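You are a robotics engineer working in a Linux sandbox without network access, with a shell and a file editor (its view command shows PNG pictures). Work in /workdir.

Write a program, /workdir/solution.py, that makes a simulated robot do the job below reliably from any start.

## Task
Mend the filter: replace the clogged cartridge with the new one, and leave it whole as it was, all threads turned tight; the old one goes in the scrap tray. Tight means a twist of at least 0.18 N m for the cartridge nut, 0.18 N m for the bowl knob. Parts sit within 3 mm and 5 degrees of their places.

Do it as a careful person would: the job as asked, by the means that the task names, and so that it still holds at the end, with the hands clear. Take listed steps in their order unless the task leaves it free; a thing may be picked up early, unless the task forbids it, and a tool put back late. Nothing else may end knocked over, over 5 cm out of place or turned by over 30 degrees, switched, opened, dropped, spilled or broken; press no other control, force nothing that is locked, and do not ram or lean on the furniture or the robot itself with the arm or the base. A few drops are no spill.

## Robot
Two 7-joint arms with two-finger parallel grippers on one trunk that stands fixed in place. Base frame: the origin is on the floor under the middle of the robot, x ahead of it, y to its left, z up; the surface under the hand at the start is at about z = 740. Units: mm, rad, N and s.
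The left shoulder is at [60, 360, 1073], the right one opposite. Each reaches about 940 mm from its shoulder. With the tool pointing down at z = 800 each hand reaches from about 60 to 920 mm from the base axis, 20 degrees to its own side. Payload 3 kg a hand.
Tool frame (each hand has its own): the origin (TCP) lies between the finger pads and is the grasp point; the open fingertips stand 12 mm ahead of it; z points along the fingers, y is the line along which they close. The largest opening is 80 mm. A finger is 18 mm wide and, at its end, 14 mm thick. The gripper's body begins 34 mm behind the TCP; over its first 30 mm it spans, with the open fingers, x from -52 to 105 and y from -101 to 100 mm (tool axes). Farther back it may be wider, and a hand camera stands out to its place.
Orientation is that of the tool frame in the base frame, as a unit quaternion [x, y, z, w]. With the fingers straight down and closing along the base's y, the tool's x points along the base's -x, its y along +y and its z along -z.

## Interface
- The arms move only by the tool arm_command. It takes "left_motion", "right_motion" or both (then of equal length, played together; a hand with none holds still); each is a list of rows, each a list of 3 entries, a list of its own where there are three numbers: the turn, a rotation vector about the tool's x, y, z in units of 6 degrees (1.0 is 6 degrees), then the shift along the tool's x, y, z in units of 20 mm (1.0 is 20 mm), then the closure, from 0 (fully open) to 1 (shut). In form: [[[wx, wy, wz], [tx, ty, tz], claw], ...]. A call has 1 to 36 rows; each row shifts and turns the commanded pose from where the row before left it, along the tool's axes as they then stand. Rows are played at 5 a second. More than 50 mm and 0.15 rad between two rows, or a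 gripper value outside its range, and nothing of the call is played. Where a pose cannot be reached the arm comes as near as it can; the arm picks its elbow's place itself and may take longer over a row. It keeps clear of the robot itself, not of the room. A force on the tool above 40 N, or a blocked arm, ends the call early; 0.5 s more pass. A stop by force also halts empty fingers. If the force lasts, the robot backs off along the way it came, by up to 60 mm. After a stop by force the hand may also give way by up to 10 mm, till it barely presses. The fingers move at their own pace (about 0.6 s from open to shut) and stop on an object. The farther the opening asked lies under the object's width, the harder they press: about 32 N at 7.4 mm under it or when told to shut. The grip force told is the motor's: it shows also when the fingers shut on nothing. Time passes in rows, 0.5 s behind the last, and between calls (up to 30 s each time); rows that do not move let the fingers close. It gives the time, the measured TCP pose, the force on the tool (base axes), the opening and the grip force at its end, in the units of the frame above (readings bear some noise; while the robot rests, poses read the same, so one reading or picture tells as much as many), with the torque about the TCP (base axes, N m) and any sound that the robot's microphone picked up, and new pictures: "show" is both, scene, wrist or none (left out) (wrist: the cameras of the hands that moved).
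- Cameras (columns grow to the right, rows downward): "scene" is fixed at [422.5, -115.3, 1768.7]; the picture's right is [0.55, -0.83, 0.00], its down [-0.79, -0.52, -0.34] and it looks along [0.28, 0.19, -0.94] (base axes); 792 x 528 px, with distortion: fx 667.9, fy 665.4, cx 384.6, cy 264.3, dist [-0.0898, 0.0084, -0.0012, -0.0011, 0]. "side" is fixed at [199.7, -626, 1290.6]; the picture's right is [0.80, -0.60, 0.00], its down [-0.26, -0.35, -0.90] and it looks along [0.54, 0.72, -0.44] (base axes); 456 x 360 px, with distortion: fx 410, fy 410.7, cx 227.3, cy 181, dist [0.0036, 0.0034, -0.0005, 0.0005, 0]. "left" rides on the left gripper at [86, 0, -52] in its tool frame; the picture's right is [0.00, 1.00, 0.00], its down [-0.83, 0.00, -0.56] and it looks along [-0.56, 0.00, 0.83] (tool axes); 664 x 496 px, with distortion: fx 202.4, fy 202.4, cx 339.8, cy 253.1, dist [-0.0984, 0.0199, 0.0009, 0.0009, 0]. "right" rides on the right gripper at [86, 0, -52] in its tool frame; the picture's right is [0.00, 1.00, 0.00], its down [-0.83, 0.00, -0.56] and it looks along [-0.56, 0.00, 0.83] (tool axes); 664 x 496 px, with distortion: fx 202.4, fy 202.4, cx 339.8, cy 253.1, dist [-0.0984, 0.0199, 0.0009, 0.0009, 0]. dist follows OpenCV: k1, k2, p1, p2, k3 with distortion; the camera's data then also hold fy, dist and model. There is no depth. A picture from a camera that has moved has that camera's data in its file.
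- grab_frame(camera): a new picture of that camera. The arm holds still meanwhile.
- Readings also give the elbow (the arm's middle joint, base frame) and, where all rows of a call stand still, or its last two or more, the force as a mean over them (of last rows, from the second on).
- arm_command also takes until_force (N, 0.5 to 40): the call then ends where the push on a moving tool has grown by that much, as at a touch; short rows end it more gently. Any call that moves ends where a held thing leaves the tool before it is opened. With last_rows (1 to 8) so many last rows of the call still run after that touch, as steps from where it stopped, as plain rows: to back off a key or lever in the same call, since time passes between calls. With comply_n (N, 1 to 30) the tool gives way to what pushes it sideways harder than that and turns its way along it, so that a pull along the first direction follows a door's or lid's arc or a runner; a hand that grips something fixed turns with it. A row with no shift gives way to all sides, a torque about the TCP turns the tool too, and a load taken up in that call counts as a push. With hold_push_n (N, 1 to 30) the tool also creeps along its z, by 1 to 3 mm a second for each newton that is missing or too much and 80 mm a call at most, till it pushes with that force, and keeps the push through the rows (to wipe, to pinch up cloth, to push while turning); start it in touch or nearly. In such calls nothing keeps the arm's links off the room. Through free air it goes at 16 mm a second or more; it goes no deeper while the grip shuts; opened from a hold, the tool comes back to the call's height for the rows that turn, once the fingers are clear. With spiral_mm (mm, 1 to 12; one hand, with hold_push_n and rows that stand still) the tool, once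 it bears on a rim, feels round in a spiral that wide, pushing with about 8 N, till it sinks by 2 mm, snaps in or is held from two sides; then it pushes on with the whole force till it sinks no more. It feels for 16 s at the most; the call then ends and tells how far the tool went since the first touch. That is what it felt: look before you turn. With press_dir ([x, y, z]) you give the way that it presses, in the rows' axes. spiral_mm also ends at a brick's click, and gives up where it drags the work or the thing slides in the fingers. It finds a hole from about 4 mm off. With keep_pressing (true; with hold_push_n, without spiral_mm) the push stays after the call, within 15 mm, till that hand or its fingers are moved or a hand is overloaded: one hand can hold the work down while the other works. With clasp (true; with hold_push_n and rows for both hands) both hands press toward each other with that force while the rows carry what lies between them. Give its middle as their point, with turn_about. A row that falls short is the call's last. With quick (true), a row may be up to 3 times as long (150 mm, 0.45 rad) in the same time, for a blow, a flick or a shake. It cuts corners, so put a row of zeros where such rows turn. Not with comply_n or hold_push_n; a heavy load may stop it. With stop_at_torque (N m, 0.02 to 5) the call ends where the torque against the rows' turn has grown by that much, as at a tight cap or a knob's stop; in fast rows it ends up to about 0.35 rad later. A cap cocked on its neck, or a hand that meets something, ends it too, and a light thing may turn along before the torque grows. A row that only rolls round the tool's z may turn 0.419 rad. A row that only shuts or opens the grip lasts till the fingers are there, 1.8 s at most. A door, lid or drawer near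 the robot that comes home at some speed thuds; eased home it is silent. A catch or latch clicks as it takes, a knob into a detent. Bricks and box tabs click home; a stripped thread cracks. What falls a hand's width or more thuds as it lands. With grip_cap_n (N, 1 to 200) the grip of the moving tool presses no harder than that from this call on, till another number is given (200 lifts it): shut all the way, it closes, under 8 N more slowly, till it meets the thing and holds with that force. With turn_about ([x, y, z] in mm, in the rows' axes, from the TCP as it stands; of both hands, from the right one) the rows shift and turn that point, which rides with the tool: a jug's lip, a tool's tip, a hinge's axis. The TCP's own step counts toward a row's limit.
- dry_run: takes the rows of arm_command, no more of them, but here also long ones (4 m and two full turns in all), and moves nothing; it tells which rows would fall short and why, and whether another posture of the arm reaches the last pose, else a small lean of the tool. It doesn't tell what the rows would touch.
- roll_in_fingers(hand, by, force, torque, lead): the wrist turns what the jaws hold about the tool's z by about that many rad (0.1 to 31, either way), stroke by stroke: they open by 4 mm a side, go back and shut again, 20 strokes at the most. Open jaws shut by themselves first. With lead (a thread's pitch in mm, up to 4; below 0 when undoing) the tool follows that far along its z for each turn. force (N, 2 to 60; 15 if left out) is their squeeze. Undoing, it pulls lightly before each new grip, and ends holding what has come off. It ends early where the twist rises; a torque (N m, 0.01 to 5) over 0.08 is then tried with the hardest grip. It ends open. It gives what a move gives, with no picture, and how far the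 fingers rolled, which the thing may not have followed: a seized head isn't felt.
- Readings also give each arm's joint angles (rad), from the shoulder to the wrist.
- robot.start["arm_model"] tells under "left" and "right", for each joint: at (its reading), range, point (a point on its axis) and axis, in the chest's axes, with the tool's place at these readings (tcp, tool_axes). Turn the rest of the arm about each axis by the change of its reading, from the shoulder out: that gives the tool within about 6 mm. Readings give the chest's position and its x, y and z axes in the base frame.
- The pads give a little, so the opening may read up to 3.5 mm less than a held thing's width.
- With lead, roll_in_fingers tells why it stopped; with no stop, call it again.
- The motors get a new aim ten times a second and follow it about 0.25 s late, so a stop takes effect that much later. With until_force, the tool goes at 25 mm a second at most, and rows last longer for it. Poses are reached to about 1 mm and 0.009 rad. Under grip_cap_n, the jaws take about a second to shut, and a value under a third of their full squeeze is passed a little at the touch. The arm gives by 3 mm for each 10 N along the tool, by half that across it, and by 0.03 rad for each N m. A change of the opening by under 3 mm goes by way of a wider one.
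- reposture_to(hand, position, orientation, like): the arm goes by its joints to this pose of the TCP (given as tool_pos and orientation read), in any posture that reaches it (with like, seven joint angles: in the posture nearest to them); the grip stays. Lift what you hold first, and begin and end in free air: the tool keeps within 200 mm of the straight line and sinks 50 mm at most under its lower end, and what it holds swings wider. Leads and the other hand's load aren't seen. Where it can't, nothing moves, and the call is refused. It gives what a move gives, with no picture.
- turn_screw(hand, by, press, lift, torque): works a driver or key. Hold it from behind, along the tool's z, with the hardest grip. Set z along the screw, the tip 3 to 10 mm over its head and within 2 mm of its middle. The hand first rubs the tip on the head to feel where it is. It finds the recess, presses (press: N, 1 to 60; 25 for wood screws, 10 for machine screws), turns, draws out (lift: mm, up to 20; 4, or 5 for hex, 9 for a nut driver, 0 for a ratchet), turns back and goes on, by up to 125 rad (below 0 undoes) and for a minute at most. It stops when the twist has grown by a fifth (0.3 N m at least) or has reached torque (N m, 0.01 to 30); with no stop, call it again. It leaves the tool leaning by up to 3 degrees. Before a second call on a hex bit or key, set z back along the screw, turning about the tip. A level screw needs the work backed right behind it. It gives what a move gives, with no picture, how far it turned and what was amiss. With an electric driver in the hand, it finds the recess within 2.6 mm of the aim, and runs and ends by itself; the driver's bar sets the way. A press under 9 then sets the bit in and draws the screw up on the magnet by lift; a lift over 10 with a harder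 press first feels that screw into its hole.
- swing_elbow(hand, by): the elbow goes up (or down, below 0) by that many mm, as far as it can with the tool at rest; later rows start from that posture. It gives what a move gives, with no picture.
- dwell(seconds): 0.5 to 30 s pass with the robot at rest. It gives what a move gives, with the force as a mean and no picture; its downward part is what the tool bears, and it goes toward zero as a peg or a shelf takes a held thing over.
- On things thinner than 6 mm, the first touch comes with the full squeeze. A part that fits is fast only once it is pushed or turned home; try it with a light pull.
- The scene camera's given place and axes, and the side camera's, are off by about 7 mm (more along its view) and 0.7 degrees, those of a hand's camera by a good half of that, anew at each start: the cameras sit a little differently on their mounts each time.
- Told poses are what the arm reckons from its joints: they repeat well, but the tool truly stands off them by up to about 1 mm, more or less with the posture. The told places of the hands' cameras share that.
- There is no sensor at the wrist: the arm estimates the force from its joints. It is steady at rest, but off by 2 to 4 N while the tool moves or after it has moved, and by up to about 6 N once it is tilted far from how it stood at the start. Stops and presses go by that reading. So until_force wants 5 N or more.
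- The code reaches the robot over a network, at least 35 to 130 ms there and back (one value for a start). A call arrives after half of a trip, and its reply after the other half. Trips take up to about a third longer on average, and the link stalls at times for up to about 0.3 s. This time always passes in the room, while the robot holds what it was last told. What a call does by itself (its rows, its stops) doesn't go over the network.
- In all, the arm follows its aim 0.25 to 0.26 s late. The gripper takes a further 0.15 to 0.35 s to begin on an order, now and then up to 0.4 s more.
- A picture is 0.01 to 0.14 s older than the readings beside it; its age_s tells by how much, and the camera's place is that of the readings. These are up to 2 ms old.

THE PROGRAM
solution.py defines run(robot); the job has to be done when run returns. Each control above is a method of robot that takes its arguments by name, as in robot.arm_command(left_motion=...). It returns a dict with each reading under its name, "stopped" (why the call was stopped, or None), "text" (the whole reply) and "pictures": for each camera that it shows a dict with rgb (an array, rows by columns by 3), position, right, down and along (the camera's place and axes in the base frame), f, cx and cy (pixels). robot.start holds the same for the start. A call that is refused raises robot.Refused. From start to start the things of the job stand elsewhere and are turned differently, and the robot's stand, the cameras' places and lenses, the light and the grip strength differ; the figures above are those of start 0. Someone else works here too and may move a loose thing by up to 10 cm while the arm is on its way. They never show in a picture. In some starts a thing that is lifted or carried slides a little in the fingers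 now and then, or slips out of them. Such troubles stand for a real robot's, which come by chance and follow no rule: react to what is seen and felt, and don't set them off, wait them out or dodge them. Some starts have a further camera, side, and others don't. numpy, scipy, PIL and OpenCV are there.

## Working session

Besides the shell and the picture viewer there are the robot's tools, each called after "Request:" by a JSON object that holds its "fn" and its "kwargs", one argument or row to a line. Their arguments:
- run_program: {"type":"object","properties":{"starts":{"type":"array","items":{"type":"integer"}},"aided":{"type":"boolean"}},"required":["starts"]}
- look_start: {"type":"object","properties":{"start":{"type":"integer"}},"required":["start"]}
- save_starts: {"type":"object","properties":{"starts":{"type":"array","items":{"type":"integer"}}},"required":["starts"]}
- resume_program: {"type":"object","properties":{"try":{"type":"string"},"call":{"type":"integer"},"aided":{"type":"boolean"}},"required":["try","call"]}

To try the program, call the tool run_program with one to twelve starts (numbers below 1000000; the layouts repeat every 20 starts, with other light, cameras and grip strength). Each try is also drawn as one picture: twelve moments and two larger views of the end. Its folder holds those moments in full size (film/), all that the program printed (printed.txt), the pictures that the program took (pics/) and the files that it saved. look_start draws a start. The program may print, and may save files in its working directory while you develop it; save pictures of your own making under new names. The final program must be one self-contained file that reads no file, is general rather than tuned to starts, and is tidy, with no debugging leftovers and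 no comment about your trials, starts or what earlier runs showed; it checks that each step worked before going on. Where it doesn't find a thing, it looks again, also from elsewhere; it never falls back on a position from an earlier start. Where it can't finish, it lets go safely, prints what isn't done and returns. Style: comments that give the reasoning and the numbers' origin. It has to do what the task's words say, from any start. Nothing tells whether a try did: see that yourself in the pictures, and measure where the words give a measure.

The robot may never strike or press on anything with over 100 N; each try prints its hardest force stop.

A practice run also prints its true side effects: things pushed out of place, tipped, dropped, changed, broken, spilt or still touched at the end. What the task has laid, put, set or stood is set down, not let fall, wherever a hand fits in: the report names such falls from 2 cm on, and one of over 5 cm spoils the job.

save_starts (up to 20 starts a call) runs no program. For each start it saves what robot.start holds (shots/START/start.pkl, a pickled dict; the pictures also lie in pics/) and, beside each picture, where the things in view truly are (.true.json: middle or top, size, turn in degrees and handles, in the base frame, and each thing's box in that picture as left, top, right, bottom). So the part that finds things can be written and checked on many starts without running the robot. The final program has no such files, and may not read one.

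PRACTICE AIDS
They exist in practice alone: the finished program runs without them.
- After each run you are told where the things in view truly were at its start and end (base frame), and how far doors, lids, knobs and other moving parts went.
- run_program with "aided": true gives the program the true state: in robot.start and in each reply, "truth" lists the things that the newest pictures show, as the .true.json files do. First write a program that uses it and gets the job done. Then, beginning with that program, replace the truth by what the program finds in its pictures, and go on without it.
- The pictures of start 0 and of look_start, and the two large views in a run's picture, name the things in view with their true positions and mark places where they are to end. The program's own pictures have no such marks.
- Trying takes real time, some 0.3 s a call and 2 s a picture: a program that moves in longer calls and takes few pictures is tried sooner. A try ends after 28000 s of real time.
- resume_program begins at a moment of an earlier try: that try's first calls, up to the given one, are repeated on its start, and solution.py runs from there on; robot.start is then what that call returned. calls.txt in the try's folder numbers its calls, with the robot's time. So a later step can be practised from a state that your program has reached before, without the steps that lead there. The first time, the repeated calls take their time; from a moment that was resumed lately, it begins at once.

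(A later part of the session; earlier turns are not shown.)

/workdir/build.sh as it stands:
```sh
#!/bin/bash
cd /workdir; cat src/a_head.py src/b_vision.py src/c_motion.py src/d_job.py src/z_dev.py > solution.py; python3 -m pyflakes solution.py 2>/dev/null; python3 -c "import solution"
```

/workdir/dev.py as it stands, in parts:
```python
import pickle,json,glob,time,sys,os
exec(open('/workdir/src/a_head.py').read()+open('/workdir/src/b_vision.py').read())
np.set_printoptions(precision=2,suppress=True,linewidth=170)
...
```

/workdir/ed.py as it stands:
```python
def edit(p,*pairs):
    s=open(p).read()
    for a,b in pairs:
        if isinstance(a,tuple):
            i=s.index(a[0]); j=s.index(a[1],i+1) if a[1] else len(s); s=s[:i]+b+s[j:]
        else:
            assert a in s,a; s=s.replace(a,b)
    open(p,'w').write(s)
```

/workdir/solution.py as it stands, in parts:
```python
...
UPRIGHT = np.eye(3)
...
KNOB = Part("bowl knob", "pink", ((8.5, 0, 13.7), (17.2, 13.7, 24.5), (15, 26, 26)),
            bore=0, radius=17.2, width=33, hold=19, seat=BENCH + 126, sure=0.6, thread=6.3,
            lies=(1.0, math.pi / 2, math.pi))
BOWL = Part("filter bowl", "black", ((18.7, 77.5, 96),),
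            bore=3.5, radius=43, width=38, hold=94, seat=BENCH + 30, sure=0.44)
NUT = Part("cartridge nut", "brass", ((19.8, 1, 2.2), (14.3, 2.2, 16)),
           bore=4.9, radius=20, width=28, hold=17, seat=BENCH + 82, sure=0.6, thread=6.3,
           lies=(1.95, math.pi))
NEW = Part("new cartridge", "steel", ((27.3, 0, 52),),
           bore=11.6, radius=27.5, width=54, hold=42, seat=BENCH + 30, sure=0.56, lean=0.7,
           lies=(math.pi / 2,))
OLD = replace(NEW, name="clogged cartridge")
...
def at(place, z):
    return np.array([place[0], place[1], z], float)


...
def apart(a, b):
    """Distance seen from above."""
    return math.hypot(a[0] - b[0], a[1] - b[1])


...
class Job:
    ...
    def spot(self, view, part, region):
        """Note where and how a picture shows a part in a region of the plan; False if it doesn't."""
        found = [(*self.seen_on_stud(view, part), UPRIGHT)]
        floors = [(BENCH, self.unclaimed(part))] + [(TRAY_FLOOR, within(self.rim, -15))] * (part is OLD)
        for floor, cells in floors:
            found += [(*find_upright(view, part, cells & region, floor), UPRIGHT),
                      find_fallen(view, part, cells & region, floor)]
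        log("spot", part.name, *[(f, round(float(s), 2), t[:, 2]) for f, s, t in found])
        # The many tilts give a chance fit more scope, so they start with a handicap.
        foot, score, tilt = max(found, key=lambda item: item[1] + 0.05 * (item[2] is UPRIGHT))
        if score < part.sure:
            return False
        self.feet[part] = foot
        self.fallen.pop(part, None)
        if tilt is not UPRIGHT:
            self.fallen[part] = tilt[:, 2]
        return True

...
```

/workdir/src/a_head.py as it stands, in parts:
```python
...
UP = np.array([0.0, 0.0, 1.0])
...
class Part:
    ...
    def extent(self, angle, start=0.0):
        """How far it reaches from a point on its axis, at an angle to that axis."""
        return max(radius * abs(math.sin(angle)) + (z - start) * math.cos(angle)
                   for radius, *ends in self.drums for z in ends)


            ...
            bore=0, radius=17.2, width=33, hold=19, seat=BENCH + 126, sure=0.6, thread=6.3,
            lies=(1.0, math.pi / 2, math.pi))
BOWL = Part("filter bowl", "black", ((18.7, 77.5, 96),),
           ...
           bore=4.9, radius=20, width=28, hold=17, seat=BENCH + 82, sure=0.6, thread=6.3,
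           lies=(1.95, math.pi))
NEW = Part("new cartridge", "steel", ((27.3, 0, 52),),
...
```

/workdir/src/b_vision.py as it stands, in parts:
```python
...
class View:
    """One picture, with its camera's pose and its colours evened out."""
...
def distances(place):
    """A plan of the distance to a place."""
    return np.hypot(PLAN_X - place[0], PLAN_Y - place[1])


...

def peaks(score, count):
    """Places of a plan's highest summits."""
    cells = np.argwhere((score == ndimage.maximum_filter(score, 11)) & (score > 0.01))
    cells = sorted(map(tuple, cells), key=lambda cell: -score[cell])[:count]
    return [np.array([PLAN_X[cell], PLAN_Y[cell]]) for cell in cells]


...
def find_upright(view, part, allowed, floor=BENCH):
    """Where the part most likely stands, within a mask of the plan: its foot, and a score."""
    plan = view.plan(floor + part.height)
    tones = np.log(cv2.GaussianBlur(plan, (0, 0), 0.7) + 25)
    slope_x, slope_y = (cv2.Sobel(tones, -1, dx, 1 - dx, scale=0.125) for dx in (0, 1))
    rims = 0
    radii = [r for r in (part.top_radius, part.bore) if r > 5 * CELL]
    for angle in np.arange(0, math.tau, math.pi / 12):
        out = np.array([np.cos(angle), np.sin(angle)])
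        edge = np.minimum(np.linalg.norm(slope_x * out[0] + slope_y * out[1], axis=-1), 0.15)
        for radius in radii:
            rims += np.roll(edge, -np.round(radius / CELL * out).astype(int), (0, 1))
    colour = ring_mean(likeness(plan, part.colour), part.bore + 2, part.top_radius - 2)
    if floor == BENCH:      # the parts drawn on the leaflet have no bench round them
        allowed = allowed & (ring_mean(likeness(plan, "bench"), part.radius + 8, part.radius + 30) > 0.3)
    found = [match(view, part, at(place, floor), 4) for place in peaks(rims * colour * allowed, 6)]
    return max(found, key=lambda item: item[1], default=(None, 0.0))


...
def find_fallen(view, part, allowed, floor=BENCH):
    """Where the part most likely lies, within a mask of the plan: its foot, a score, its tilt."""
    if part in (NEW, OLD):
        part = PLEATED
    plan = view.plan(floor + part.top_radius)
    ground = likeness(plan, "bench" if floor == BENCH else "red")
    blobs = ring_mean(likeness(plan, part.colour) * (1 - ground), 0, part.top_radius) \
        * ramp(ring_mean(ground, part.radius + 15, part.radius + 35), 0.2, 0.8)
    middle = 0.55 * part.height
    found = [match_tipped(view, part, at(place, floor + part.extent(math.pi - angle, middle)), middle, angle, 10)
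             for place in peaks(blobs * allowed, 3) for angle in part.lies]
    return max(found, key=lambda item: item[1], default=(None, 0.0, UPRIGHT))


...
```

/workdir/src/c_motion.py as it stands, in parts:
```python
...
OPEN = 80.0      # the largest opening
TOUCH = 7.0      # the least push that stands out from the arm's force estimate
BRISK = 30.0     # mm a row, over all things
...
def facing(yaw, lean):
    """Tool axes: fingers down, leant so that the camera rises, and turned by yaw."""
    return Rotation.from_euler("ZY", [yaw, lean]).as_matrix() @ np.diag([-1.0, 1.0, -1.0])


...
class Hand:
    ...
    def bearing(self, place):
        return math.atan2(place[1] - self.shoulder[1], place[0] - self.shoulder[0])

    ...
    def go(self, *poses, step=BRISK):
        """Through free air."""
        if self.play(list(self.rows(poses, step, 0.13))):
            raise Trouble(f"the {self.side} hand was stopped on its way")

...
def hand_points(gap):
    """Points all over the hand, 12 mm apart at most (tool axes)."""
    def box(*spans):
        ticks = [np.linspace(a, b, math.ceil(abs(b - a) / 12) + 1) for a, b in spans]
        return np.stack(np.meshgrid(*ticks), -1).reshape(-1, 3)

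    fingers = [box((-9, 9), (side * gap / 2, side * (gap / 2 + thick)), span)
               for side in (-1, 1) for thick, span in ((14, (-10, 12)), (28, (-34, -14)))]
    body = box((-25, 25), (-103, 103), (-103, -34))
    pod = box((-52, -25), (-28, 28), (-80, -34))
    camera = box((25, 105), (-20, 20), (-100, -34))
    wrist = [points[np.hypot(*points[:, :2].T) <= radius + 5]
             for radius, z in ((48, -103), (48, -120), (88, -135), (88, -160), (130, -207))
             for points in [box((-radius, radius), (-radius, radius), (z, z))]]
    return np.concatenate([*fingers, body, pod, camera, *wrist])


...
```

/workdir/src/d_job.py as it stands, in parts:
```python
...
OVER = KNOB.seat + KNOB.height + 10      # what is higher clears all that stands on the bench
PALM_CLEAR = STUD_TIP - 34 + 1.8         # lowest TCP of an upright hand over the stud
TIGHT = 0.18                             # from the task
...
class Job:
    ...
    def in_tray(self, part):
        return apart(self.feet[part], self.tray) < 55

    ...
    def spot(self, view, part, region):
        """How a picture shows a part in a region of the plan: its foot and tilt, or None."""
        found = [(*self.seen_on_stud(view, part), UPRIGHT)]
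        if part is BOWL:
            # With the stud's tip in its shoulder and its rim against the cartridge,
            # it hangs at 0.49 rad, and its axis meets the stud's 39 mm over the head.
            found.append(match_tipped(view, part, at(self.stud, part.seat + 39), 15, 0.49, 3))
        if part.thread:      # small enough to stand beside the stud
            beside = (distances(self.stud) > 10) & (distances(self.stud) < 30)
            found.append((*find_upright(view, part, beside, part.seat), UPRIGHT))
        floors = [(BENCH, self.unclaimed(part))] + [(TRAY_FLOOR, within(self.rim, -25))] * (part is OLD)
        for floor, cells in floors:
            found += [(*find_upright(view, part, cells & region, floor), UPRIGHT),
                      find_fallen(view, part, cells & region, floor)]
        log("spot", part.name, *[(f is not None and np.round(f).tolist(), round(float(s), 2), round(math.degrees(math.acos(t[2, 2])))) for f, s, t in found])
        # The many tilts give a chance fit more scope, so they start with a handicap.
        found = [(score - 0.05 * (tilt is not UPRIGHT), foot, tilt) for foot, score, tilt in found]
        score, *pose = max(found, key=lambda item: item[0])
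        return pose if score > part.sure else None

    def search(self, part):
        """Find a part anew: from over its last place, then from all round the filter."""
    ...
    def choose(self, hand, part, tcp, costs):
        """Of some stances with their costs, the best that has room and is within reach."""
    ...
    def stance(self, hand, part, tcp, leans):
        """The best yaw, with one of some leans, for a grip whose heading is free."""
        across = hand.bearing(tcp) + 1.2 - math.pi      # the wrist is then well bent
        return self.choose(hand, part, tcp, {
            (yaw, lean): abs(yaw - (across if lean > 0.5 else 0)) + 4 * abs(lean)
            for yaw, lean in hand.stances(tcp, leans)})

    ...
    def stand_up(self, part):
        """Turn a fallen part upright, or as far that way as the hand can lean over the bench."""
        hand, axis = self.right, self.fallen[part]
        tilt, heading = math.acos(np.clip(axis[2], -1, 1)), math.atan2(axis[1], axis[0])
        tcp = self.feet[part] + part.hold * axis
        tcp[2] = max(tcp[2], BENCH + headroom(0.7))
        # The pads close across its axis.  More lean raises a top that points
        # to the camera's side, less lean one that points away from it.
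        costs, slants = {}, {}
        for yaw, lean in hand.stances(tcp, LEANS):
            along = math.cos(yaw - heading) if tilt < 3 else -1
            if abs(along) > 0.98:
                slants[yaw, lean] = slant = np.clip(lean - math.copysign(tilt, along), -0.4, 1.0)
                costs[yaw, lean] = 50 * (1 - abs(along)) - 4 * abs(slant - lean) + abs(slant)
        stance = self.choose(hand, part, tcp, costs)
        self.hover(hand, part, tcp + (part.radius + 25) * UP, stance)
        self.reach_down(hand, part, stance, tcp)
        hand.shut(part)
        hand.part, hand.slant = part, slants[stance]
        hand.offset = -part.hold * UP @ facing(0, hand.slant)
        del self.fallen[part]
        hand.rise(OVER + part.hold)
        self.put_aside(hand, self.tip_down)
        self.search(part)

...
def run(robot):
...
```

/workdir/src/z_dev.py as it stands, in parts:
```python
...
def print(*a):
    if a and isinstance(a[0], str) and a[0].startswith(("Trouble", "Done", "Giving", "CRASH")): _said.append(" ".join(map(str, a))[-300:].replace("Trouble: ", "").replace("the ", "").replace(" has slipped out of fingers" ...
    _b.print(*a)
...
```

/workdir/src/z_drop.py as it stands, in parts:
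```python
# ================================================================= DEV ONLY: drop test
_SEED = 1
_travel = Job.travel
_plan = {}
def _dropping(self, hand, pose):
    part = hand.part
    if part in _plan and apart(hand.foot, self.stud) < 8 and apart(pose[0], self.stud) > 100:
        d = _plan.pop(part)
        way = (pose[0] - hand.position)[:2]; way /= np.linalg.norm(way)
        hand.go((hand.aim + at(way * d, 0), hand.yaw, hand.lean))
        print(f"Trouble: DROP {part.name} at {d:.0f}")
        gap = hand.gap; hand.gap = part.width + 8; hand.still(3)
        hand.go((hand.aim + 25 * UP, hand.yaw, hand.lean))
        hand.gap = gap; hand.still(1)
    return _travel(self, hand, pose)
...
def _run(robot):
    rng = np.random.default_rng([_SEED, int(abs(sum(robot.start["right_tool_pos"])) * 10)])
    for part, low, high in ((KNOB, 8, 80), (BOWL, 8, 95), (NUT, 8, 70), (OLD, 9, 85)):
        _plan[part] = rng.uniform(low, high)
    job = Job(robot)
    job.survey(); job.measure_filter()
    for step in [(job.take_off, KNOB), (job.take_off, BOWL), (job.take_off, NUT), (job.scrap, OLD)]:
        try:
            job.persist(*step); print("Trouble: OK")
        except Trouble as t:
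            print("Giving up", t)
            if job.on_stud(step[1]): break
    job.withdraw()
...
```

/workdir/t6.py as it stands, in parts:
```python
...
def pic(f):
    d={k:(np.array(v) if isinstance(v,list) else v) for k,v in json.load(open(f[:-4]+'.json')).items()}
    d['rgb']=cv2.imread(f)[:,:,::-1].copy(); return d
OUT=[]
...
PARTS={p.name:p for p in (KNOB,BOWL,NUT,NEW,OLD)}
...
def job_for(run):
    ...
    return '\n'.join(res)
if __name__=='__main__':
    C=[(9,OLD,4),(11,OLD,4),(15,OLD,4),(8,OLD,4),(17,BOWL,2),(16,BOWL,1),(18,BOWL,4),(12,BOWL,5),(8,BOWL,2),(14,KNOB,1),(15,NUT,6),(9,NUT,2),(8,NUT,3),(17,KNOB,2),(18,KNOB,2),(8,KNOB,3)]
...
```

```bash
cd /workdir && sed -i 's/math.acos(t\[2, 2\])/math.acos(np.clip(t[2, 2], -1, 1))/' src/d_job.py && sed -i "s/j.bench=.*/j.bench=(j.bare>12)|(distances(fr[0][1]['new cartridge'][0])<45)/" t6.py; python3 t6.py | cut -c1-250
```

```text
start9 330_r clogged c T[408  73 768]90 ok 2 6.1s ([550, 70, 765], 0.29, 0) ([411, 71, 740], 0.39, 0) ([383, 73, 767], 0.74, 90) ([498, -245, 744], 0.24, 0) ([538, -148, 771], 0.23, 90)
start9 334_r clogged c T[408  73 768]90 ok 2 5.6s ([550, 70, 765], 0.33, 0) ([401, 59, 740], 0.48, 0) ([383, 73, 767], 0.76, 90) ([579, -237, 744], 0.3, 0) ([602, -168, 771], 0.26, 90)
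start9 338_l clogged c T[408  73 768]90 ok 3 3.7s ([550, 70, 769], 0.4, 0) ([486, 114, 740], 0.43, 0) ([381, 71, 767], 0.78, 90) - ([495, -186, 771], 0.3, 90)
start9 342_r clogged c T[408  73 768]90 ok 1 3.8s ([550, 70, 765], 0.34, 0) ([681, -93, 740], 0.39, 0) ([383, 74, 767], 0.69, 90) ([578, -240, 744], 0.22, 0) ([538, -188, 771], 0.27, 90)
start11 399_r clogged c T[ 602 -121  768]90 ok 1 5.7s ([600, 20, 765], 0.26, 0) ([605, -133, 740], 0.48, 0) ([601, -96, 767], 0.73, 90) ([564, -295, 744], 0.26, 0) ([624, -170, 771], 0.23, 90)
start11 402_r clogged c T[ 602 -121  768]90 ok 2 5.9s ([600, 20, 767], 0.33, 0) ([542, -30, 740], 0.42, 0) ([601, -97, 767], 0.75, 90) ([633, -287, 744], 0.29, 0) ([668, -324, 771], 0.28, 90)
start11 406_l clogged c T[ 602 -121  768]90 none 3.5s ([600, 20, 766], 0.45, 0) ([579, -70, 740], 0.47, 0) ([710, -3, 767], 0.58, 90) - -
start11 411_r clogged c T[ 602 -121  768]90 ok 2 5.8s ([600, 20, 771], 0.23, 0) ([679, -37, 740], 0.34, 0) ([603, -96, 767], 0.72, 90) ([653, -219, 744], 0.25, 0) ([671, -190, 771], 0.31, 90)
start15 643_r clogged c T[ 525 -158  768]90 ok 3 6.1s ([551, 19, 766], 0.32, 0) ([496, -139, 740], 0.38, 0) ([530, -135, 767], 0.77, 90) ([610, -229, 744], 0.27, 0) ([560, -164, 771], 0.31, 90)
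start15 646_r clogged c T[ 525 -158  768]90 ok 3 6.0s ([551, 19, 766], 0.38, 0) ([513, -164, 740], 0.64, 0) ([522, -186, 767], 0.84, 90) ([601, -301, 744], 0.32, 0) ([520, -171, 771], 0.29, 90)
start15 650_r clogged c T[ 525 -158  768]90 ok 3 5.1s ([551, 19, 774], 0.23, 0) ([550, -81, 740], 0.32, 0) ([531, -134, 767], 0.81, 90) ([574, -216, 744], 0.34, 0) ([630, -245, 771], 0.38, 90)
start15 656_l clogged c T[ 525 -158  768]90 none 3.4s ([551, 19, 767], 0.39, 0) ([520, 93, 740], 0.48, 0) ([668, 434, 767], 0.54, 90) - -
start8 392_r clogged c T[ 777 -240  768]90 ok 2 6.1s ([750, -80, 765], 0.26, 0) ([776, -244, 740], 0.51, 0) ([784, -213, 767], 0.7, 90) ([807, -320, 744], 0.29, 0) ([845, -360, 771], 0.18, 90)
start8 395_r clogged c T[ 777 -240  768]90 ok 4 4.4s ([750, -80, 766], 0.45, 0) ([759, -240, 740], 0.53, 0) ([766, -263, 767], 0.71, 90) ([778, -410, 744], 0.35, 0) ([804, -444, 771], 0.6, 90)
start8 398_r clogged c T[ 777 -240  768]90 none 3.5s ([750, -80, 765], 0.37, 0) ([688, -34, 740], 0.44, 0) ([833, -158, 767], 0.57, 90) - -
start8 401_r clogged c T[ 777 -240  768]90 ok 2 5.2s ([750, -80, 765], 0.26, 0) ([767, -235, 740], 0.49, 0) ([784, -214, 767], 0.75, 90) ([803, -337, 744], 0.29, 0) ([836, -328, 771], 0.19, 90)
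start17 131_r filter bo T[686  13 838]28 ok 1 0.8s ([700, 21, 765], 0.35, 0) ([705, 26, 796], 0.71, 28) ([861, 31, 740], 0.38, 0) -
start17 134_r filter bo T[686  13 838]28 ok 4 0.8s ([700, 21, 770], 0.42, 0) ([701, 31, 796], 0.54, 28) ([642, 48, 740], 0.41, 0) -
start16 106_r filter bo T[736 -87 838]28 ok 1 0.9s ([750, -79, 768], 0.3, 0) ([757, -80, 796], 0.7, 28) ([891, -110, 740], 0.36, 0) -
start18 153_r filter bo T[696  55 838]28 ok 0 0.8s ([700, 71, 765], 0.31, 0) ([700, 77, 796], 0.79, 28) ([946, -101, 740], 0.35, 0) -
start18 156_r filter bo T[696  55 838]28 none 0.8s ([700, 71, 768], 0.34, 0) ([705, 80, 796], 0.37, 28) ([807, -248, 740], 0.41, 0) -
start18 160_l filter bo T[696  55 838]28 WRONG 91 0.8s ([700, 71, 773], 0.4, 0) ([703, 74, 796], 0.47, 28) ([742, -5, 740], 0.48, 0) -
start18 166_r filter bo T[697  54 838]28 ok 2 0.7s ([700, 71, 769], 0.16, 0) ([701, 78, 796], 0.58, 28) ([838, 45, 740], 0.3, 0) -
start12 173_r filter bo T[ 198 -213  772]64 none 0.8s ([550, -30, 766], 0.27, 0) ([555, -29, 796], 0.41, 28) ([574, 39, 740], 0.37, 0) -
start12 176_r filter bo T[ 198 -213  771]60 WRONG 462 0.8s ([550, -30, 768], 0.35, 0) ([561, -33, 796], 0.37, 28) ([641, -344, 740], 0.45, 0) -
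start12 181_r filter bo T[ 198 -212  770]56 none 0.8s ([550, -30, 765], 0, 0) ([535, -38, 796], 0, 28) ([721, -284, 740], 0.32, 0) -
start12 186_l filter bo T[ 198 -212  769]52 none 0.8s ([550, -30, 770], 0.4, 0) ([538, -28, 796], 0.43, 28) ([458, 31, 740], 0.41, 0) -
start12 190_r filter bo T[ 198 -212  769]51 none 0.8s ([550, -30, 770], 0.25, 0) ([556, -30, 796], 0.36, 28) ([728, -80, 740], 0.41, 0) -
start8 164_r filter bo T[ 544 -238  788]0 none 0.8s ([750, -80, 765], 0.27, 0) ([754, -84, 796], 0.41, 28) ([893, -103, 740], 0.35, 0) -
start8 167_r filter bo T[ 544 -238  788]0 ok 0 0.8s ([750, -80, 770], 0.28, 0) ([759, -86, 796], 0.3, 28) ([544, -238, 740], 0.63, 0) -
start14 054_r bowl knob T[641 -88 879]0 ok 1 4.8s ([649, -80, 861], 0.24, 0) ([640, -88, 866], 0.82, 0) ([711, -87, 740], 0.58, 0) ([605, -439, 747], 0.67, 57)
start15 487_r cartridge T[280 -36 757]115 none 2.4s ([551, 19, 825], 0.17, 0) - ([552, -65, 740], 0.18, 0) ([560, -56, 759], 0.54, 112)
start15 491_r cartridge T[280 -36 757]115 none 2.7s ([551, 19, 817], 0.14, 0) ([528, 9, 822], 0.16, 0) ([556, -69, 740], 0.16, 0) ([561, -55, 756], 0.43, 180)
start15 496_r cartridge T[280 -36 757]115 ok 2 2.6s ([551, 19, 817], 0.22, 0) - ([281, -33, 740], 0.47, 0) ([277, -30, 759], 0.87, 112)
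start15 500_r cartridge T[280 -36 757]115 none 2.7s ([551, 19, 819], 0.02, 0) - ([300, -35, 740], 0.38, 0) ([299, -21, 759], 0.51, 112)
start15 505_l cartridge T[280 -36 757]115 ok 6 2.7s ([551, 19, 817], 0.22, 0) - ([274, -47, 740], 0.59, 0) ([274, -35, 759], 0.86, 112)
start15 510_r cartridge T[280 -36 757]115 ok 4 2.1s ([551, 19, 828], 0.02, 0) - ([304, -35, 740], 0.38, 0) ([278, -31, 759], 0.67, 112)
start9 258_r cartridge T[ 416 -141  757]115 ok 3 2.6s ([550, 70, 833], 0.18, 0) ([530, 86, 822], 0.21, 0) ([416, -144, 740], 0.5, 0) ([425, -142, 759], 0.75, 112)
start9 262_r cartridge T[ 356 -151  757]115 none 1.8s ([550, 70, 817], 0.04, 0) - ([358, -154, 740], 0.36, 0) ([350, -157, 759], 0.61, 112)
start8 230_r cartridge T[169   2  54]180 none 2.1s ([750, -80, 833], 0.19, 0) - ([744, 3, 740], 0.16, 0) ([757, -4, 759], 0.51, 112)
start8 234_r cartridge T[169   2  54]180 none 3.1s ([750, -80, 818], 0.11, 0) - ([753, -166, 740], 0.14, 0) ([760, -151, 759], 0.34, 112)
start8 238_r cartridge T[169   2  54]180 none 2.0s ([750, -80, 823], 0.19, 0) - ([751, 5, 740], 0.24, 0) ([745, -157, 759], 0.44, 112)
start17 053_r bowl knob T[ 449 -213  755]60 WRONG 310 4.9s ([700, 21, 871], 0.09, 0) - ([653, -188, 740], 0.51, 0) ([749, -212, 757], 0.7, 90)
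start17 057_r bowl knob T[ 449 -213  755]60 ok 3 5.1s ([700, 21, 861], 0.17, 0) - ([447, -213, 740], 0.82, 0) ([453, -203, 747], 0.8, 57)
start18 054_r bowl knob T[574 -69 753]180 ok 6 4.3s ([700, 71, 870], 0.09, 0) - ([573, -63, 740], 0.86, 0) ([562, -75, 747], 0.82, 57)
start18 059_r bowl knob T[574 -69 753]180 ok 1 4.9s ([700, 71, 861], 0, 0) - ([787, -292, 740], 0.56, 0) ([574, -68, 766], 0.75, 180)
start8 053_r bowl knob T[-520 -274   17]90 none 5.1s ([750, -80, 875], 0.1, 0) - ([703, -285, 740], 0.47, 0) ([715, -277, 747], 0.58, 57)
start8 057_r bowl knob T[-617 -266   17]90 WRONG 1520 5.0s ([750, -80, 875], 0.09, 0) - ([691, -299, 740], 0.56, 0) ([711, -407, 757], 0.76, 90)
start8 061_r bowl knob T[-617 -266   17]90 none 4.9s ([750, -80, 861], 0, 0) - ([807, -285, 740], 0.14, 0) ([803, -302, 747], 0.55, 57)
```

```bash
cd /workdir && python3 - <<'E'
from ed import edit
edit('src/a_head.py',('lies=(1.0, math','lies=(1.05, math'),('lies=(1.95,','lies=(2.0,'))
edit('src/b_vision.py',
('''def peaks(score, count):
    """Places of a plan's highest summits."""
    cells = np.argwhere((score == ndimage.maximum_filter(score, 11)) & (score > 0.01))''',
'''def peaks(score, count, allowed=True):
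    """Places of a plan's highest summits, within a mask."""
    cells = np.argwhere((score == ndimage.maximum_filter(score, 11)) & (score > 0.01) & allowed)'''),
('peaks(rims * colour * allowed, 6)','peaks(rims * colour, 6, allowed)'),
('peaks(blobs * allowed, 3)','peaks(blobs, 3, allowed)'))
E
cat > t7.py <<'E'
from t6 import *
def allspots(run):
    j,L,fr=job_for(run); res=[]
    for f,T,k in fr:
        nxt=[l for l in L[k+1:k+5] if 'T:' not in l and 'moved' not in l][0]
        m=re.search(r'## spot (bowl knob|cartridge nut)',nxt)
        if not m: continue
        name=m[1]; part=PARTS[name]
        if T[name][0][2]<700: continue
        j.feet={PARTS[q]:c-PARTS[q].height/2*UP for q,(c,t) in T.items() if q in PARTS}
        v=View(pic(f),j.mount if 'right' in f else np.zeros(6)); OUT.clear(); close=v.eye[2]<950
        r=j.spot(v,part,distances(v.eye+[86,0,0])<(120 if close else 400)); c=r and r[0]+r[1][:,2]*part.height/2
        e=r and np.linalg.norm(c-T[name][0]); tl=r and math.degrees(math.acos(np.clip(r[1][2,2],-1,1)))
        res.append(f"{run[9:]} {os.path.basename(f)[:5]} {'CLOSE' if close else 'far'} {name[-4:]} T{T[name][0].astype(int)}{T[name][1]} {'none' if not r else ('WRONG' if e>12 else 'ok' if abs(tl-float(T[name][1]))<10 else 'TILT')+' %.0f'%e} "+re.sub(r'\[.*?\], ','',OUT[0]))
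    return '\n'.join(res)
if __name__=='__main__':
    with Pool(2) as p: print('\n'.join(p.map(allspots,sys.argv[1:])))
E
python3 t7.py 016_start{15,9,17,11,12,4} | cut -c1-150
```

```text
15 053_r far knob T[ 538 -103  753]180 TILT 4 (0.09, 0) - (0.89, 0) (0.86, 180)
15 058_r CLOSE knob T[ 538 -103  753]180 ok 3 (0, 0) - (0.65, 0) (0.78, 180)
15 078_r far knob T[397 -64 753]180 TILT 7 (0.18, 0) - (0.91, 0) (0.87, 60)
15 083_r CLOSE knob T[397 -64 753]180 ok 2 (0, 0) - (0.47, 0) (0.75, 180)
15 103_r far knob T[378 -89 757]90 ok 3 (0.08, 0) - (0.73, 0) (0.83, 90)
15 107_r CLOSE knob T[378 -89 757]90 ok 2 (0, 0) - (0.42, 0) (0.73, 90)
15 127_r far knob T[392 -40 753]180 TILT 7 (0.08, 0) - (0.91, 0) (0.88, 60)
15 131_r CLOSE knob T[392 -40 753]180 ok 2 (0, 0) - (0.55, 0) (0.75, 180)
15 151_r far knob T[ 397 -101  755]60 TILT 3 (0.08, 0) - (0.87, 0) (0.83, 60)
15 155_r CLOSE knob T[ 397 -101  755]60 ok 2 (0, 0) - (0.49, 0) (0.74, 60)
15 159_r far knob T[ 397 -101  755]60 TILT 2 (0.19, 0) - (0.85, 0) (0.82, 60)
15 164_r CLOSE knob T[ 397 -101  755]60 ok 3 (0, 0) - (0.49, 0) (0.73, 60)
15 184_r far knob T[ 416 -117  757]90 ok 2 (0.21, 0) - (0.73, 0) (0.87, 90)
15 188_r CLOSE knob T[ 416 -117  757]90 ok 2 (0, 0) - (0.42, 0) (0.8, 90)
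15 207_r far knob T[389 -85 755]60 TILT 3 (0.08, 0) - (0.85, 0) (0.82, 60)
15 212_r CLOSE knob T[389 -85 755]60 ok 2 (0, 0) - (0.47, 0) (0.73, 60)
15 232_r far knob T[ 421 -115  757]90 ok 3 (0.19, 0) - (0.74, 0) (0.86, 90)
15 236_r CLOSE knob T[ 421 -115  757]90 ok 2 (0, 0) - (0.45, 0) (0.79, 90)
15 255_r far knob T[385 -42 753]180 TILT 6 (0.08, 0) - (0.91, 0) (0.87, 60)
15 259_r CLOSE knob T[385 -42 753]180 ok 2 (0, 0) - (0.46, 0) (0.75, 180)
15 264_r far knob T[385 -42 753]180 TILT 5 (0.14, 0) - (0.9, 0) (0.85, 60)
15 268_r CLOSE knob T[385 -42 753]180 ok 1 (0, 0) - (0.45, 0) (0.74, 180)
15 287_r far knob T[383 -99 755]60 TILT 3 (0.08, 0) - (0.87, 0) (0.82, 60)
15 291_r CLOSE knob T[383 -99 755]60 ok 2 (0, 0) - (0.48, 0) (0.72, 60)
15 310_r far knob T[ 389 -102  753]0 ok 2 (0.08, 0) - (0.92, 0) (0.8, 60)
15 314_r CLOSE knob T[ 389 -102  753]0 ok 2 (0, 0) - (0.81, 0) (0.67, 60)
15 487_r far  nut T[280 -36 757]115 none (0.17, 0) - - -
15 491_r CLOSE  nut T[280 -36 757]115 none (0.14, 0) (0.16, 0) - -
15 496_r far  nut T[280 -36 757]115 ok 2 (0.22, 0) - (0.47, 0) (0.85, 115)
15 500_r CLOSE  nut T[280 -36 757]115 none (0.02, 0) - (0.38, 0) (0.48, 115)
15 505_l far  nut T[280 -36 757]115 ok 5 (0.22, 0) - (0.59, 0) (0.86, 115)
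15 510_r CLOSE  nut T[280 -36 757]115 none (0.02, 0) - (0.38, 0) (0.5, 115)
15 514_r far  nut T[280 -36 757]115 none (0.18, 0) (0.28, 0) - -
15 517_r far  nut T[280 -36 757]115 none (0.17, 0) (0.25, 0) - -
15 521_r CLOSE  nut T[280 -36 757]115 none (0.11, 0) (0.17, 0) - -
15 525_r far  nut T[280 -36 757]115 none (0.16, 0) - - -
15 530_r CLOSE  nut T[280 -36 757]115 none (0.1, 0) (0.16, 0) - -
15 534_r far  nut T[280 -36 757]115 none (0.17, 0) - - -
15 538_r CLOSE  nut T[280 -36 757]115 none (0.11, 0) (0.19, 0) - -
15 542_r far  nut T[280 -36 757]115 ok 2 (0.21, 0) - (0.47, 0) (0.86, 115)
15 546_r CLOSE  nut T[280 -36 757]115 ok 3 (0.02, 0) - (0.39, 0) (0.72, 115)
15 551_l far  nut T[280 -36 757]115 ok 5 (0.22, 0) - (0.58, 0) (0.86, 115)
15 556_r CLOSE  nut T[280 -36 757]115 none (0.02, 0) - (0.39, 0) (0.52, 115)
15 560_r far  nut T[280 -36 757]115 none (0.18, 0) (0.28, 0) - -
15 563_r far  nut T[280 -36 757]115 none (0.18, 0) (0.26, 0) - -
15 568_r CLOSE  nut T[280 -36 757]115 none (0.1, 0) (0.16, 0) - -
15 572_r far  nut T[280 -36 757]115 none (0.15, 0) - - -
15 576_r CLOSE  nut T[280 -36 757]115 none (0.1, 0) (0.14, 0) - -
15 580_r far  nut T[280 -36 757]115 none (0.17, 0) - - -
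15 584_r CLOSE  nut T[280 -36 757]115 none (0.1, 0) (0.16, 0) - -
15 588_r far  nut T[280 -36 757]115 ok 2 (0.22, 0) - (0.46, 0) (0.85, 115)
15 592_r CLOSE  nut T[280 -36 757]115 none (0.02, 0) - (0.39, 0) (0.57, 115)
15 597_l far  nut T[280 -36 757]115 ok 5 (0.22, 0) - (0.59, 0) (0.85, 115)
15 602_r CLOSE  nut T[280 -36 757]115 none (0.02, 0) - (0.4, 0) (0.51, 115)
15 607_r far  nut T[280 -36 757]115 none (0.18, 0) (0.28, 0) - -
15 610_r far  nut T[280 -36 757]115 none (0.17, 0) (0.25, 0) - -
15 614_r CLOSE  nut T[280 -36 757]115 none (0.11, 0) (0.17, 0) - -
15 618_r far  nut T[280 -36 757]115 none (0.16, 0) - - -
15 622_r CLOSE  nut T[280 -36 757]115 none (0.1, 0) (0.16, 0) - -
9 052_r far knob T[451 -32 753]180 TILT 3 (0.16, 0) - (0.85, 0) (0.78, 60)
9 057_r CLOSE knob T[451 -32 753]180 ok 1 (0, 0) - (0.52, 0) (0.69, 180)
9 078_r far knob T[388 -49 755]60 TILT 3 (0.08, 0) (0.11, 0) (0.87, 0) (0.82, 60)
9 082_r CLOSE knob T[388 -49 755]60 ok 1 (0, 0) - (0.52, 0) (0.71, 60)
9 102_r far knob T[388 -50 753]0 ok 2 (0.08, 0) - (0.9, 0) (0.8, 60)
9 106_r CLOSE knob T[388 -50 753]0 ok 1 (0, 0) - (0.77, 0) (0.66, 60)
9 258_r far  nut T[ 416 -141  757]115 ok 2 (0.18, 0) - (0.5, 0) (0.75, 115)
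9 262_r CLOSE  nut T[ 356 -151  757]115 none (0.04, 0) - (0.36, 0) (0.64, 115)
9 281_r far  nut T[378  20 748]0 ok 3 (0.27, 0) - (0.9, 0) (0.9, 180)
9 285_r CLOSE  nut T[378  20 748]0 ok 1 (0.04, 0) - (0.86, 0) (0.64, 180)
17 053_r far knob T[ 449 -213  755]60 none (0.09, 0) - (0.51, 0) -
17 057_r far knob T[ 449 -213  755]60 TILT 3 (0.17, 0) - (0.82, 0) (0.8, 60)
17 061_r CLOSE knob T[ 449 -213  755]60 ok 0 (0, 0) - (0.51, 0) (0.77, 60)
17 083_r far knob T[ 572 -129  753]0 ok 1 (0.19, 0) (0.21, 0) (0.9, 0) (0.78, 60)
17 087_r CLOSE knob T[ 572 -129  753]0 ok 0 (0, 0) - (0.79, 0) (0.66, 60)
11 053_r far knob T[559 -73 753]180 TILT 4 (0.12, 0) - (0.87, 0) (0.81, 60)
11 058_r CLOSE knob T[559 -73 753]180 ok 1 (0, 0) - (0.53, 0) (0.73, 180)
11 078_r far knob T[437 -66 753]180 TILT 5 (0.1, 0) - (0.89, 0) (0.85, 60)
11 083_r CLOSE knob T[437 -66 753]180 ok 0 (0, 0) - (0.55, 0) (0.72, 180)
11 103_r far knob T[445 -93 757]90 ok 1 (0.1, 0) - (0.73, 0) (0.85, 90)
11 107_r CLOSE knob T[445 -93 757]90 ok 1 (0, 0) - (0.39, 0) (0.79, 90)
11 127_r far knob T[430 -41 753]180 TILT 6 (0.09, 0) - (0.89, 0) (0.84, 60)
11 131_r CLOSE knob T[430 -41 753]180 ok 1 (0, 0) - (0.52, 0) (0.71, 180)
11 151_r far knob T[ 445 -101  755]60 TILT 3 (0.08, 0) - (0.87, 0) (0.82, 60)
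11 155_r CLOSE knob T[ 445 -101  755]60 ok 1 (0, 0) - (0.49, 0) (0.7, 60)
11 159_r far knob T[ 445 -101  755]60 TILT 3 (0.12, 0) - (0.85, 0) (0.81, 60)
11 164_r CLOSE knob T[ 445 -101  755]60 ok 1 (0, 0) - (0.49, 0) (0.7, 60)
11 183_r far knob T[ 443 -105  753]0 ok 1 (0.09, 0) - (0.9, 0) (0.8, 60)
11 187_r CLOSE knob T[ 443 -105  753]0 ok 1 (0, 0) - (0.77, 0) (0.65, 60)
11 349_r far  nut T[311  36 748]180 none (0.17, 0) - - -
11 353_r CLOSE  nut T[311  36 748]180 none (0.1, 0) (0.15, 0) - -
11 357_r far  nut T[311  36 748]180 ok 3 (0.2, 0) - (0.57, 0) (0.94, 180)
11 361_r CLOSE  nut T[311  36 748]180 ok 2 (0.02, 0) - (0.34, 0) (0.91, 180)
12 054_r far knob T[ 442 -240  753]180 TILT 7 (0.1, 0) - (0.87, 0) (0.84, 60)
12 059_r CLOSE knob T[ 442 -240  753]180 ok 1 (0, 0) - (0.56, 0) (0.73, 180)
12 077_r far knob T[ 399 -131  753]180 TILT 7 (0.1, 0) - (0.9, 0) (0.86, 60)
12 081_r CLOSE knob T[ 399 -131  753]180 ok 1 (0, 0) - (0.57, 0) (0.73, 180)
12 101_r far knob T[ 400 -166  755]60 TILT 3 (0.1, 0) - (0.87, 0) (0.82, 60)
12 106_r CLOSE knob T[ 400 -166  755]60 ok 2 (0, 0) - (0.51, 0) (0.74, 60)
12 125_r far knob T[ 393 -160  753]0 ok 3 (0.09, 0) - (0.9, 0) (0.79, 60)
12 130_r CLOSE knob T[ 393 -160  753]0 ok 1 (0, 0) - (0.8, 0) (0.68, 60)
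12 285_r far  nut T[ 375 -124  748]0 ok 3 (0.2, 0) - (0.91, 0) (0.89, 180)
12 289_r CLOSE  nut T[ 375 -124  748]0 ok 2 (0.05, 0) - (0.88, 0) (0.6, 180)
12 306_r far  nut T[ 376 -127  748]0 ok 1 (0.18, 0) - (0.91, 0) (0.91, 180)
12 311_r CLOSE  nut T[ 376 -127  748]0 ok 2 (0.04, 0) - (0.87, 0) (0.6, 180)
4 054_r far knob T[ 347 -238  753]180 none (0.15, 0) - - (0.62, 60)
4 059_r CLOSE knob T[ 347 -238  753]180 none (0, 0) - - -
4 063_r far knob T[ 347 -238  753]180 TILT 3 (0.11, 0) - (0.86, 0) (0.73, 60)
4 068_r CLOSE knob T[ 347 -238  753]180 ok 0 (0, 0) - (0.55, 0) (0.69, 180)
4 088_r far knob T[ 434 -145  755]60 TILT 5 (0.12, 0) (0.15, 0) (0.87, 0) (0.82, 60)
4 093_r CLOSE knob T[ 434 -145  755]60 ok 1 (0, 0) - (0.44, 0) (0.69, 60)
4 112_r far knob T[ 428 -152  755]60 TILT 7 (0.12, 0) (0.16, 0) (0.91, 0) (0.85, 60)
4 117_r CLOSE knob T[ 428 -152  755]60 ok 1 (0, 0) - (0.64, 0) (0.74, 60)
4 136_r far knob T[ 443 -133  753]0 ok 2 (0.11, 0) (0.17, 0) (0.91, 0) (0.84, 60)
4 141_r CLOSE knob T[ 443 -133  753]0 ok 1 (0, 0) - (0.74, 0) (0.65, 60)
```

```bash
cd /workdir && python3 - <<'E'
from ed import edit
edit('src/d_job.py',
('''        found = [(score - 0.05 * (tilt is not UPRIGHT), foot, tilt) for foot, score, tilt in found]
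        score, *pose = max(found, key=lambda item: item[0])
        return pose if score > part.sure else None''','''        foot, score, tilt = max(found, key=lambda item: item[1] + 0.05 * (item[2] is UPRIGHT))
        return (foot, tilt) if score > part.sure else None'''),
('''        return apart(self.feet[part], self.tray) < 55''','''        middle = self.feet[part] + part.height / 2 * self.fallen.get(part, UP)
        return cv2.pointPolygonTest(self.rim.astype(np.float32), middle[:2].tolist(), False) > 0'''),
('''        across = hand.bearing(tcp) + 1.2 - math.pi      # the wrist is then well bent
        return self.choose(hand, part, tcp, {
            (yaw, lean): abs(yaw - (across if lean > 0.5 else 0))''','''        across = hand.bearing(tcp) + 0.5 - math.pi      # plus the lean: the wrist is then well bent
        return self.choose(hand, part, tcp, {
            (yaw, lean): abs(yaw - (across + lean if lean > 0.5 else 0))'''),
('''        tcp = self.feet[part] + part.hold * axis
''','''        hold = part.height / 2 if part in (NEW, OLD) else part.hold      # an end may touch the tray
        tcp = self.feet[part] + hold * axis
'''),
('''            if abs(along) > 0.98:
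                slants[yaw, lean] = slant = np.clip(lean - math.copysign(tilt, along), -0.4, 1.0)
''','''            askew = lean - math.copysign(tilt, along)
            if abs(along) > 0.98 and part.extent(askew, hold) < PALM:
                slants[yaw, lean] = slant = np.clip(askew, -0.4, 1.0)
'''),
('''        hand.offset = -part.hold * UP @ facing(0, hand.slant)''','''        hand.offset = -hold * UP @ facing(0, hand.slant)'''),
('''STUD_TIP - 34 + 1.8         #''','''STUD_TIP - PALM + 1.8       #'''))
edit('src/c_motion.py',('''TOUCH = 7.0''','''PALM = 34.0      # how far behind the TCP the gripper's body begins
TOUCH = 7.0'''),(', -34)',', -PALM)'),('(-34, -14)','(-PALM, -14)'))
edit('src/z_drop.py',
('_SEED = 1','_SEED = 2'),
('''    if part in _plan and apart(hand.foot, self.stud) < 8 and apart(pose[0], self.stud) > 100:
        d = _plan.pop(part)
        way = (pose[0] - hand.position)[:2]; way /= np.linalg.norm(way)
        hand.go((hand.aim + at(way * d, 0), hand.yaw, hand.lean))
''','''    if part in _plan and (apart(hand.foot, self.stud) < 8) != (apart(pose[0], self.stud) < 8):
        d = _plan.pop(part)
        way = (pose[0] + hand.position)[:2] - 2 * self.stud; way /= np.linalg.norm(way)
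        hand.go((at(self.stud + way * d, hand.aim[2]), *(pose[1:] if part is NEW else (hand.yaw, hand.lean))))
'''),
('((KNOB, 8, 80), (BOWL, 8, 95), (NUT, 8, 70), (OLD, 9, 85))','((KNOB, 12, 16), (BOWL, 6, 35), (OLD, 9, 85), (NEW, 9, 85))[int(rng.uniform() < 0.6):]'),
('(job.scrap, OLD)]:','(job.scrap, OLD), (job.put_on, NEW)]:'))
E
./build.sh && cat src/z_drop.py >> solution.py && python3 -c "import solution" && grep -n PALM src/*.py
```

```text
src/c_motion.py:5:PALM = 34.0      # how far behind the TCP the gripper's body begins
src/c_motion.py:184:               for side in (-1, 1) for thick, span in ((14, (-10, 12)), (28, (-PALM, -14)))]
src/c_motion.py:185:    body = box((-25, 25), (-103, 103), (-103, -PALM))
src/c_motion.py:186:    pod = box((-52, -25), (-28, 28), (-80, -PALM))
src/c_motion.py:187:    camera = box((25, 105), (-20, 20), (-100, -PALM))
src/d_job.py:5:PALM_CLEAR = STUD_TIP - PALM + 1.8       # lowest TCP of an upright hand over the stud
src/d_job.py:301:            tcp[2] = max(tcp[2], PALM_CLEAR)
src/d_job.py:383:            if abs(along) > 0.98 and part.extent(askew, hold) < PALM:
```

Request:
{"fn": "run_program", "kwargs": {
  "starts": [3,4,8,9,12,14,15,16,18,2,11,7],
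  "aided": true
}}

```text
start 3: the program ran to its end; ended at 971 s after 335 calls; force stops 0; side effects: none; picture: runs/017_start3/film.png
truly, at the start (base frame, mm): new cartridge middle [677.0, 25.0, 766.0], turned 155.0 degrees; filter bowl middle [650.0, -80.0, 818.0], turned -90.0 degrees; cartridge nut middle [650.0, -80.0, 830.0], turned -90.0 degrees; bowl knob middle [650.0, -80.0, 879.0], turned -90.0 degrees; clogged cartridge middle [650.0, -80.0, 796.0], turned -90.0 degrees; scrap tray top [655.0, -360.0, 744.0], turned -90.0 degrees; scrap tray middle [655.0, -360.0, 757.0], turned -90.0 degrees
truly, at the end (base frame, mm): new cartridge middle [513.0, 162.0, 768.0], turned 133.0 degrees; filter bowl middle [464.0, -140.0, 788.0], turned -40.0 degrees; cartridge nut middle [502.0, 48.0, 748.0], turned 138.0 degrees; bowl knob middle [519.0, -225.0, 753.0], turned 145.0 degrees; clogged cartridge middle [654.0, -357.0, 770.0], turned -122.0 degrees; scrap tray top [655.0, -360.0, 744.0], turned -90.0 degrees; scrap tray middle [655.0, -360.0, 757.0], turned -90.0 degrees
                                                                                                                                                                                                                                                                                                                                                                                                                                                                                                                                                                                                                                                                                                                                                                                                                                                                                                                                                                                                                                                                                                                                                                                                                                                                                                      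                                                                                                                                                                                                                                                                                                                                                                                                                                                                                                                                                                                                                                                                                                                                                                                                                                                                                                                                          cpu 154 | OK | DROP filter bowl at 6 | filter bowl slip | OK | OK | DROP clogged cartridge at 14 | clogged cartridge slip | OK | DROP new cartridge at 22 | new cartridge slip | new cartridge is nowhere to be seen | new cartridge is nowhere to be seen | new cartridge is nowhere to be seen | Giving up 4 tries with new cartridge have failed

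start 4: the program ran to its end; ended at 900 s after 303 calls; force stops 0; side effects: none; picture: runs/017_start4/film.png
truly, at the start (base frame, mm): new cartridge middle [587.0, 195.0, 766.0], turned -139.0 degrees; filter bowl middle [600.0, -30.0, 818.0], turned -90.0 degrees; cartridge nut middle [600.0, -30.0, 830.0], turned -90.0 degrees; bowl knob middle [600.0, -30.0, 879.0], turned -90.0 degrees; clogged cartridge middle [600.0, -30.0, 796.0], turned -90.0 degrees; scrap tray top [605.0, -310.0, 744.0], turned -90.0 degrees; scrap tray middle [605.0, -310.0, 757.0], turned -90.0 degrees; filter leaflet middle [877.0, -72.0, 873.0], turned -88.0 degrees
truly, at the end (base frame, mm): new cartridge middle [742.0, 262.0, 768.0], turned 46.0 degrees; filter bowl middle [413.0, -89.0, 788.0], turned -113.0 degrees; cartridge nut middle [453.0, 98.0, 748.0], turned -136.0 degrees; bowl knob middle [468.0, -174.0, 753.0], turned 140.0 degrees; clogged cartridge middle [607.0, -309.0, 770.0], turned 43.0 degrees; scrap tray top [605.0, -310.0, 744.0], turned -90.0 degrees; scrap tray middle [605.0, -310.0, 757.0], turned -90.0 degrees
                                                                                                                                                                                                                                                                                                                                                                                                                                                                                                                                                                                                                                                                                                                                                                                                                                                                                                                                                                                                                                                                                                                                                                                                                                                               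                                                                                                                                                                                                                                                                                                                                                                                                                                                                                                                                                                                                                                                                                                                                                                                                                                                                                               cpu 85 | DROP bowl knob at 16 | bowl knob slip | OK | DROP filter bowl at 17 | filter bowl slip | OK | OK | DROP clogged cartridge at 37 | clogged cartridge slip | OK | DROP new cartridge at 84 | new cartridge slip | right hand has no room or reach for new cartridge | right hand has no room or reach for new cartridge | right hand has no room or reach for new cartridge | Giving up 4 tries with new cartridge have failed

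start 8: the program ran to its end; ended at 912 s after 488 calls; force stops 0; side effects: none; picture: runs/017_start8/film.png
truly, at the start (base frame, mm): new cartridge middle [698.0, 46.0, 766.0], turned -52.0 degrees; filter bowl middle [750.0, -80.0, 818.0], turned -90.0 degrees; cartridge nut middle [750.0, -80.0, 830.0], turned -90.0 degrees; bowl knob middle [750.0, -80.0, 879.0], turned -90.0 degrees; clogged cartridge middle [750.0, -80.0, 796.0], turned -90.0 degrees; scrap tray top [755.0, -360.0, 744.0], turned -90.0 degrees; scrap tray middle [755.0, -360.0, 757.0], turned -90.0 degrees
truly, at the end (base frame, mm): new cartridge middle [702.0, -189.0, 768.0], turned -11.0 degrees; filter bowl middle [574.0, -164.0, 788.0], turned 49.0 degrees; cartridge nut middle [569.0, 28.0, 748.0], turned 136.0 degrees; bowl knob middle [638.0, -240.0, 753.0], turned 141.0 degrees; clogged cartridge middle [755.0, -358.0, 770.0], turned 78.0 degrees; scrap tray top [755.0, -360.0, 744.0], turned -90.0 degrees
                                                                                                                                                                                                                                                                                                                                                                                                                                                                                                                                                                                                                                                                                                                                                                                                                                                                                                                                                                                                                                                                                                                                                                                                                                                                                                                                                                                                    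                                                                                                                                                                                                                                                                                                                                                                                                                                                                                                                                                                                                                                                                                                                                                                                                 cpu 100 | OK | DROP filter bowl at 18 | filter bowl slip | OK | OK | DROP clogged cartridge at 76 | clogged cartridge slip | OK | DROP new cartridge at 36 | new cartridge slip | right hand has no room or reach for new cartridge | right hand has no room or reach for new cartridge | right hand has no room or reach for new cartridge | Giving up 4 tries with new cartridge have failed

start 9: the program ran to its end; ended at 924 s after 330 calls; force stops 0; side effects: none; picture: runs/017_start9/film.png
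truly, at the start (base frame, mm): new cartridge middle [515.0, 290.0, 766.0], turned -89.0 degrees; filter bowl middle [550.0, 70.0, 818.0], turned -90.0 degrees; cartridge nut middle [550.0, 70.0, 830.0], turned -90.0 degrees; bowl knob middle [550.0, 70.0, 879.0], turned -90.0 degrees; clogged cartridge middle [550.0, 70.0, 796.0], turned -90.0 degrees; scrap tray top [555.0, -210.0, 744.0], turned -90.0 degrees; scrap tray middle [555.0, -210.0, 757.0], turned -90.0 degrees; filter leaflet middle [804.0, -9.0, 873.0], turned -97.0 degrees
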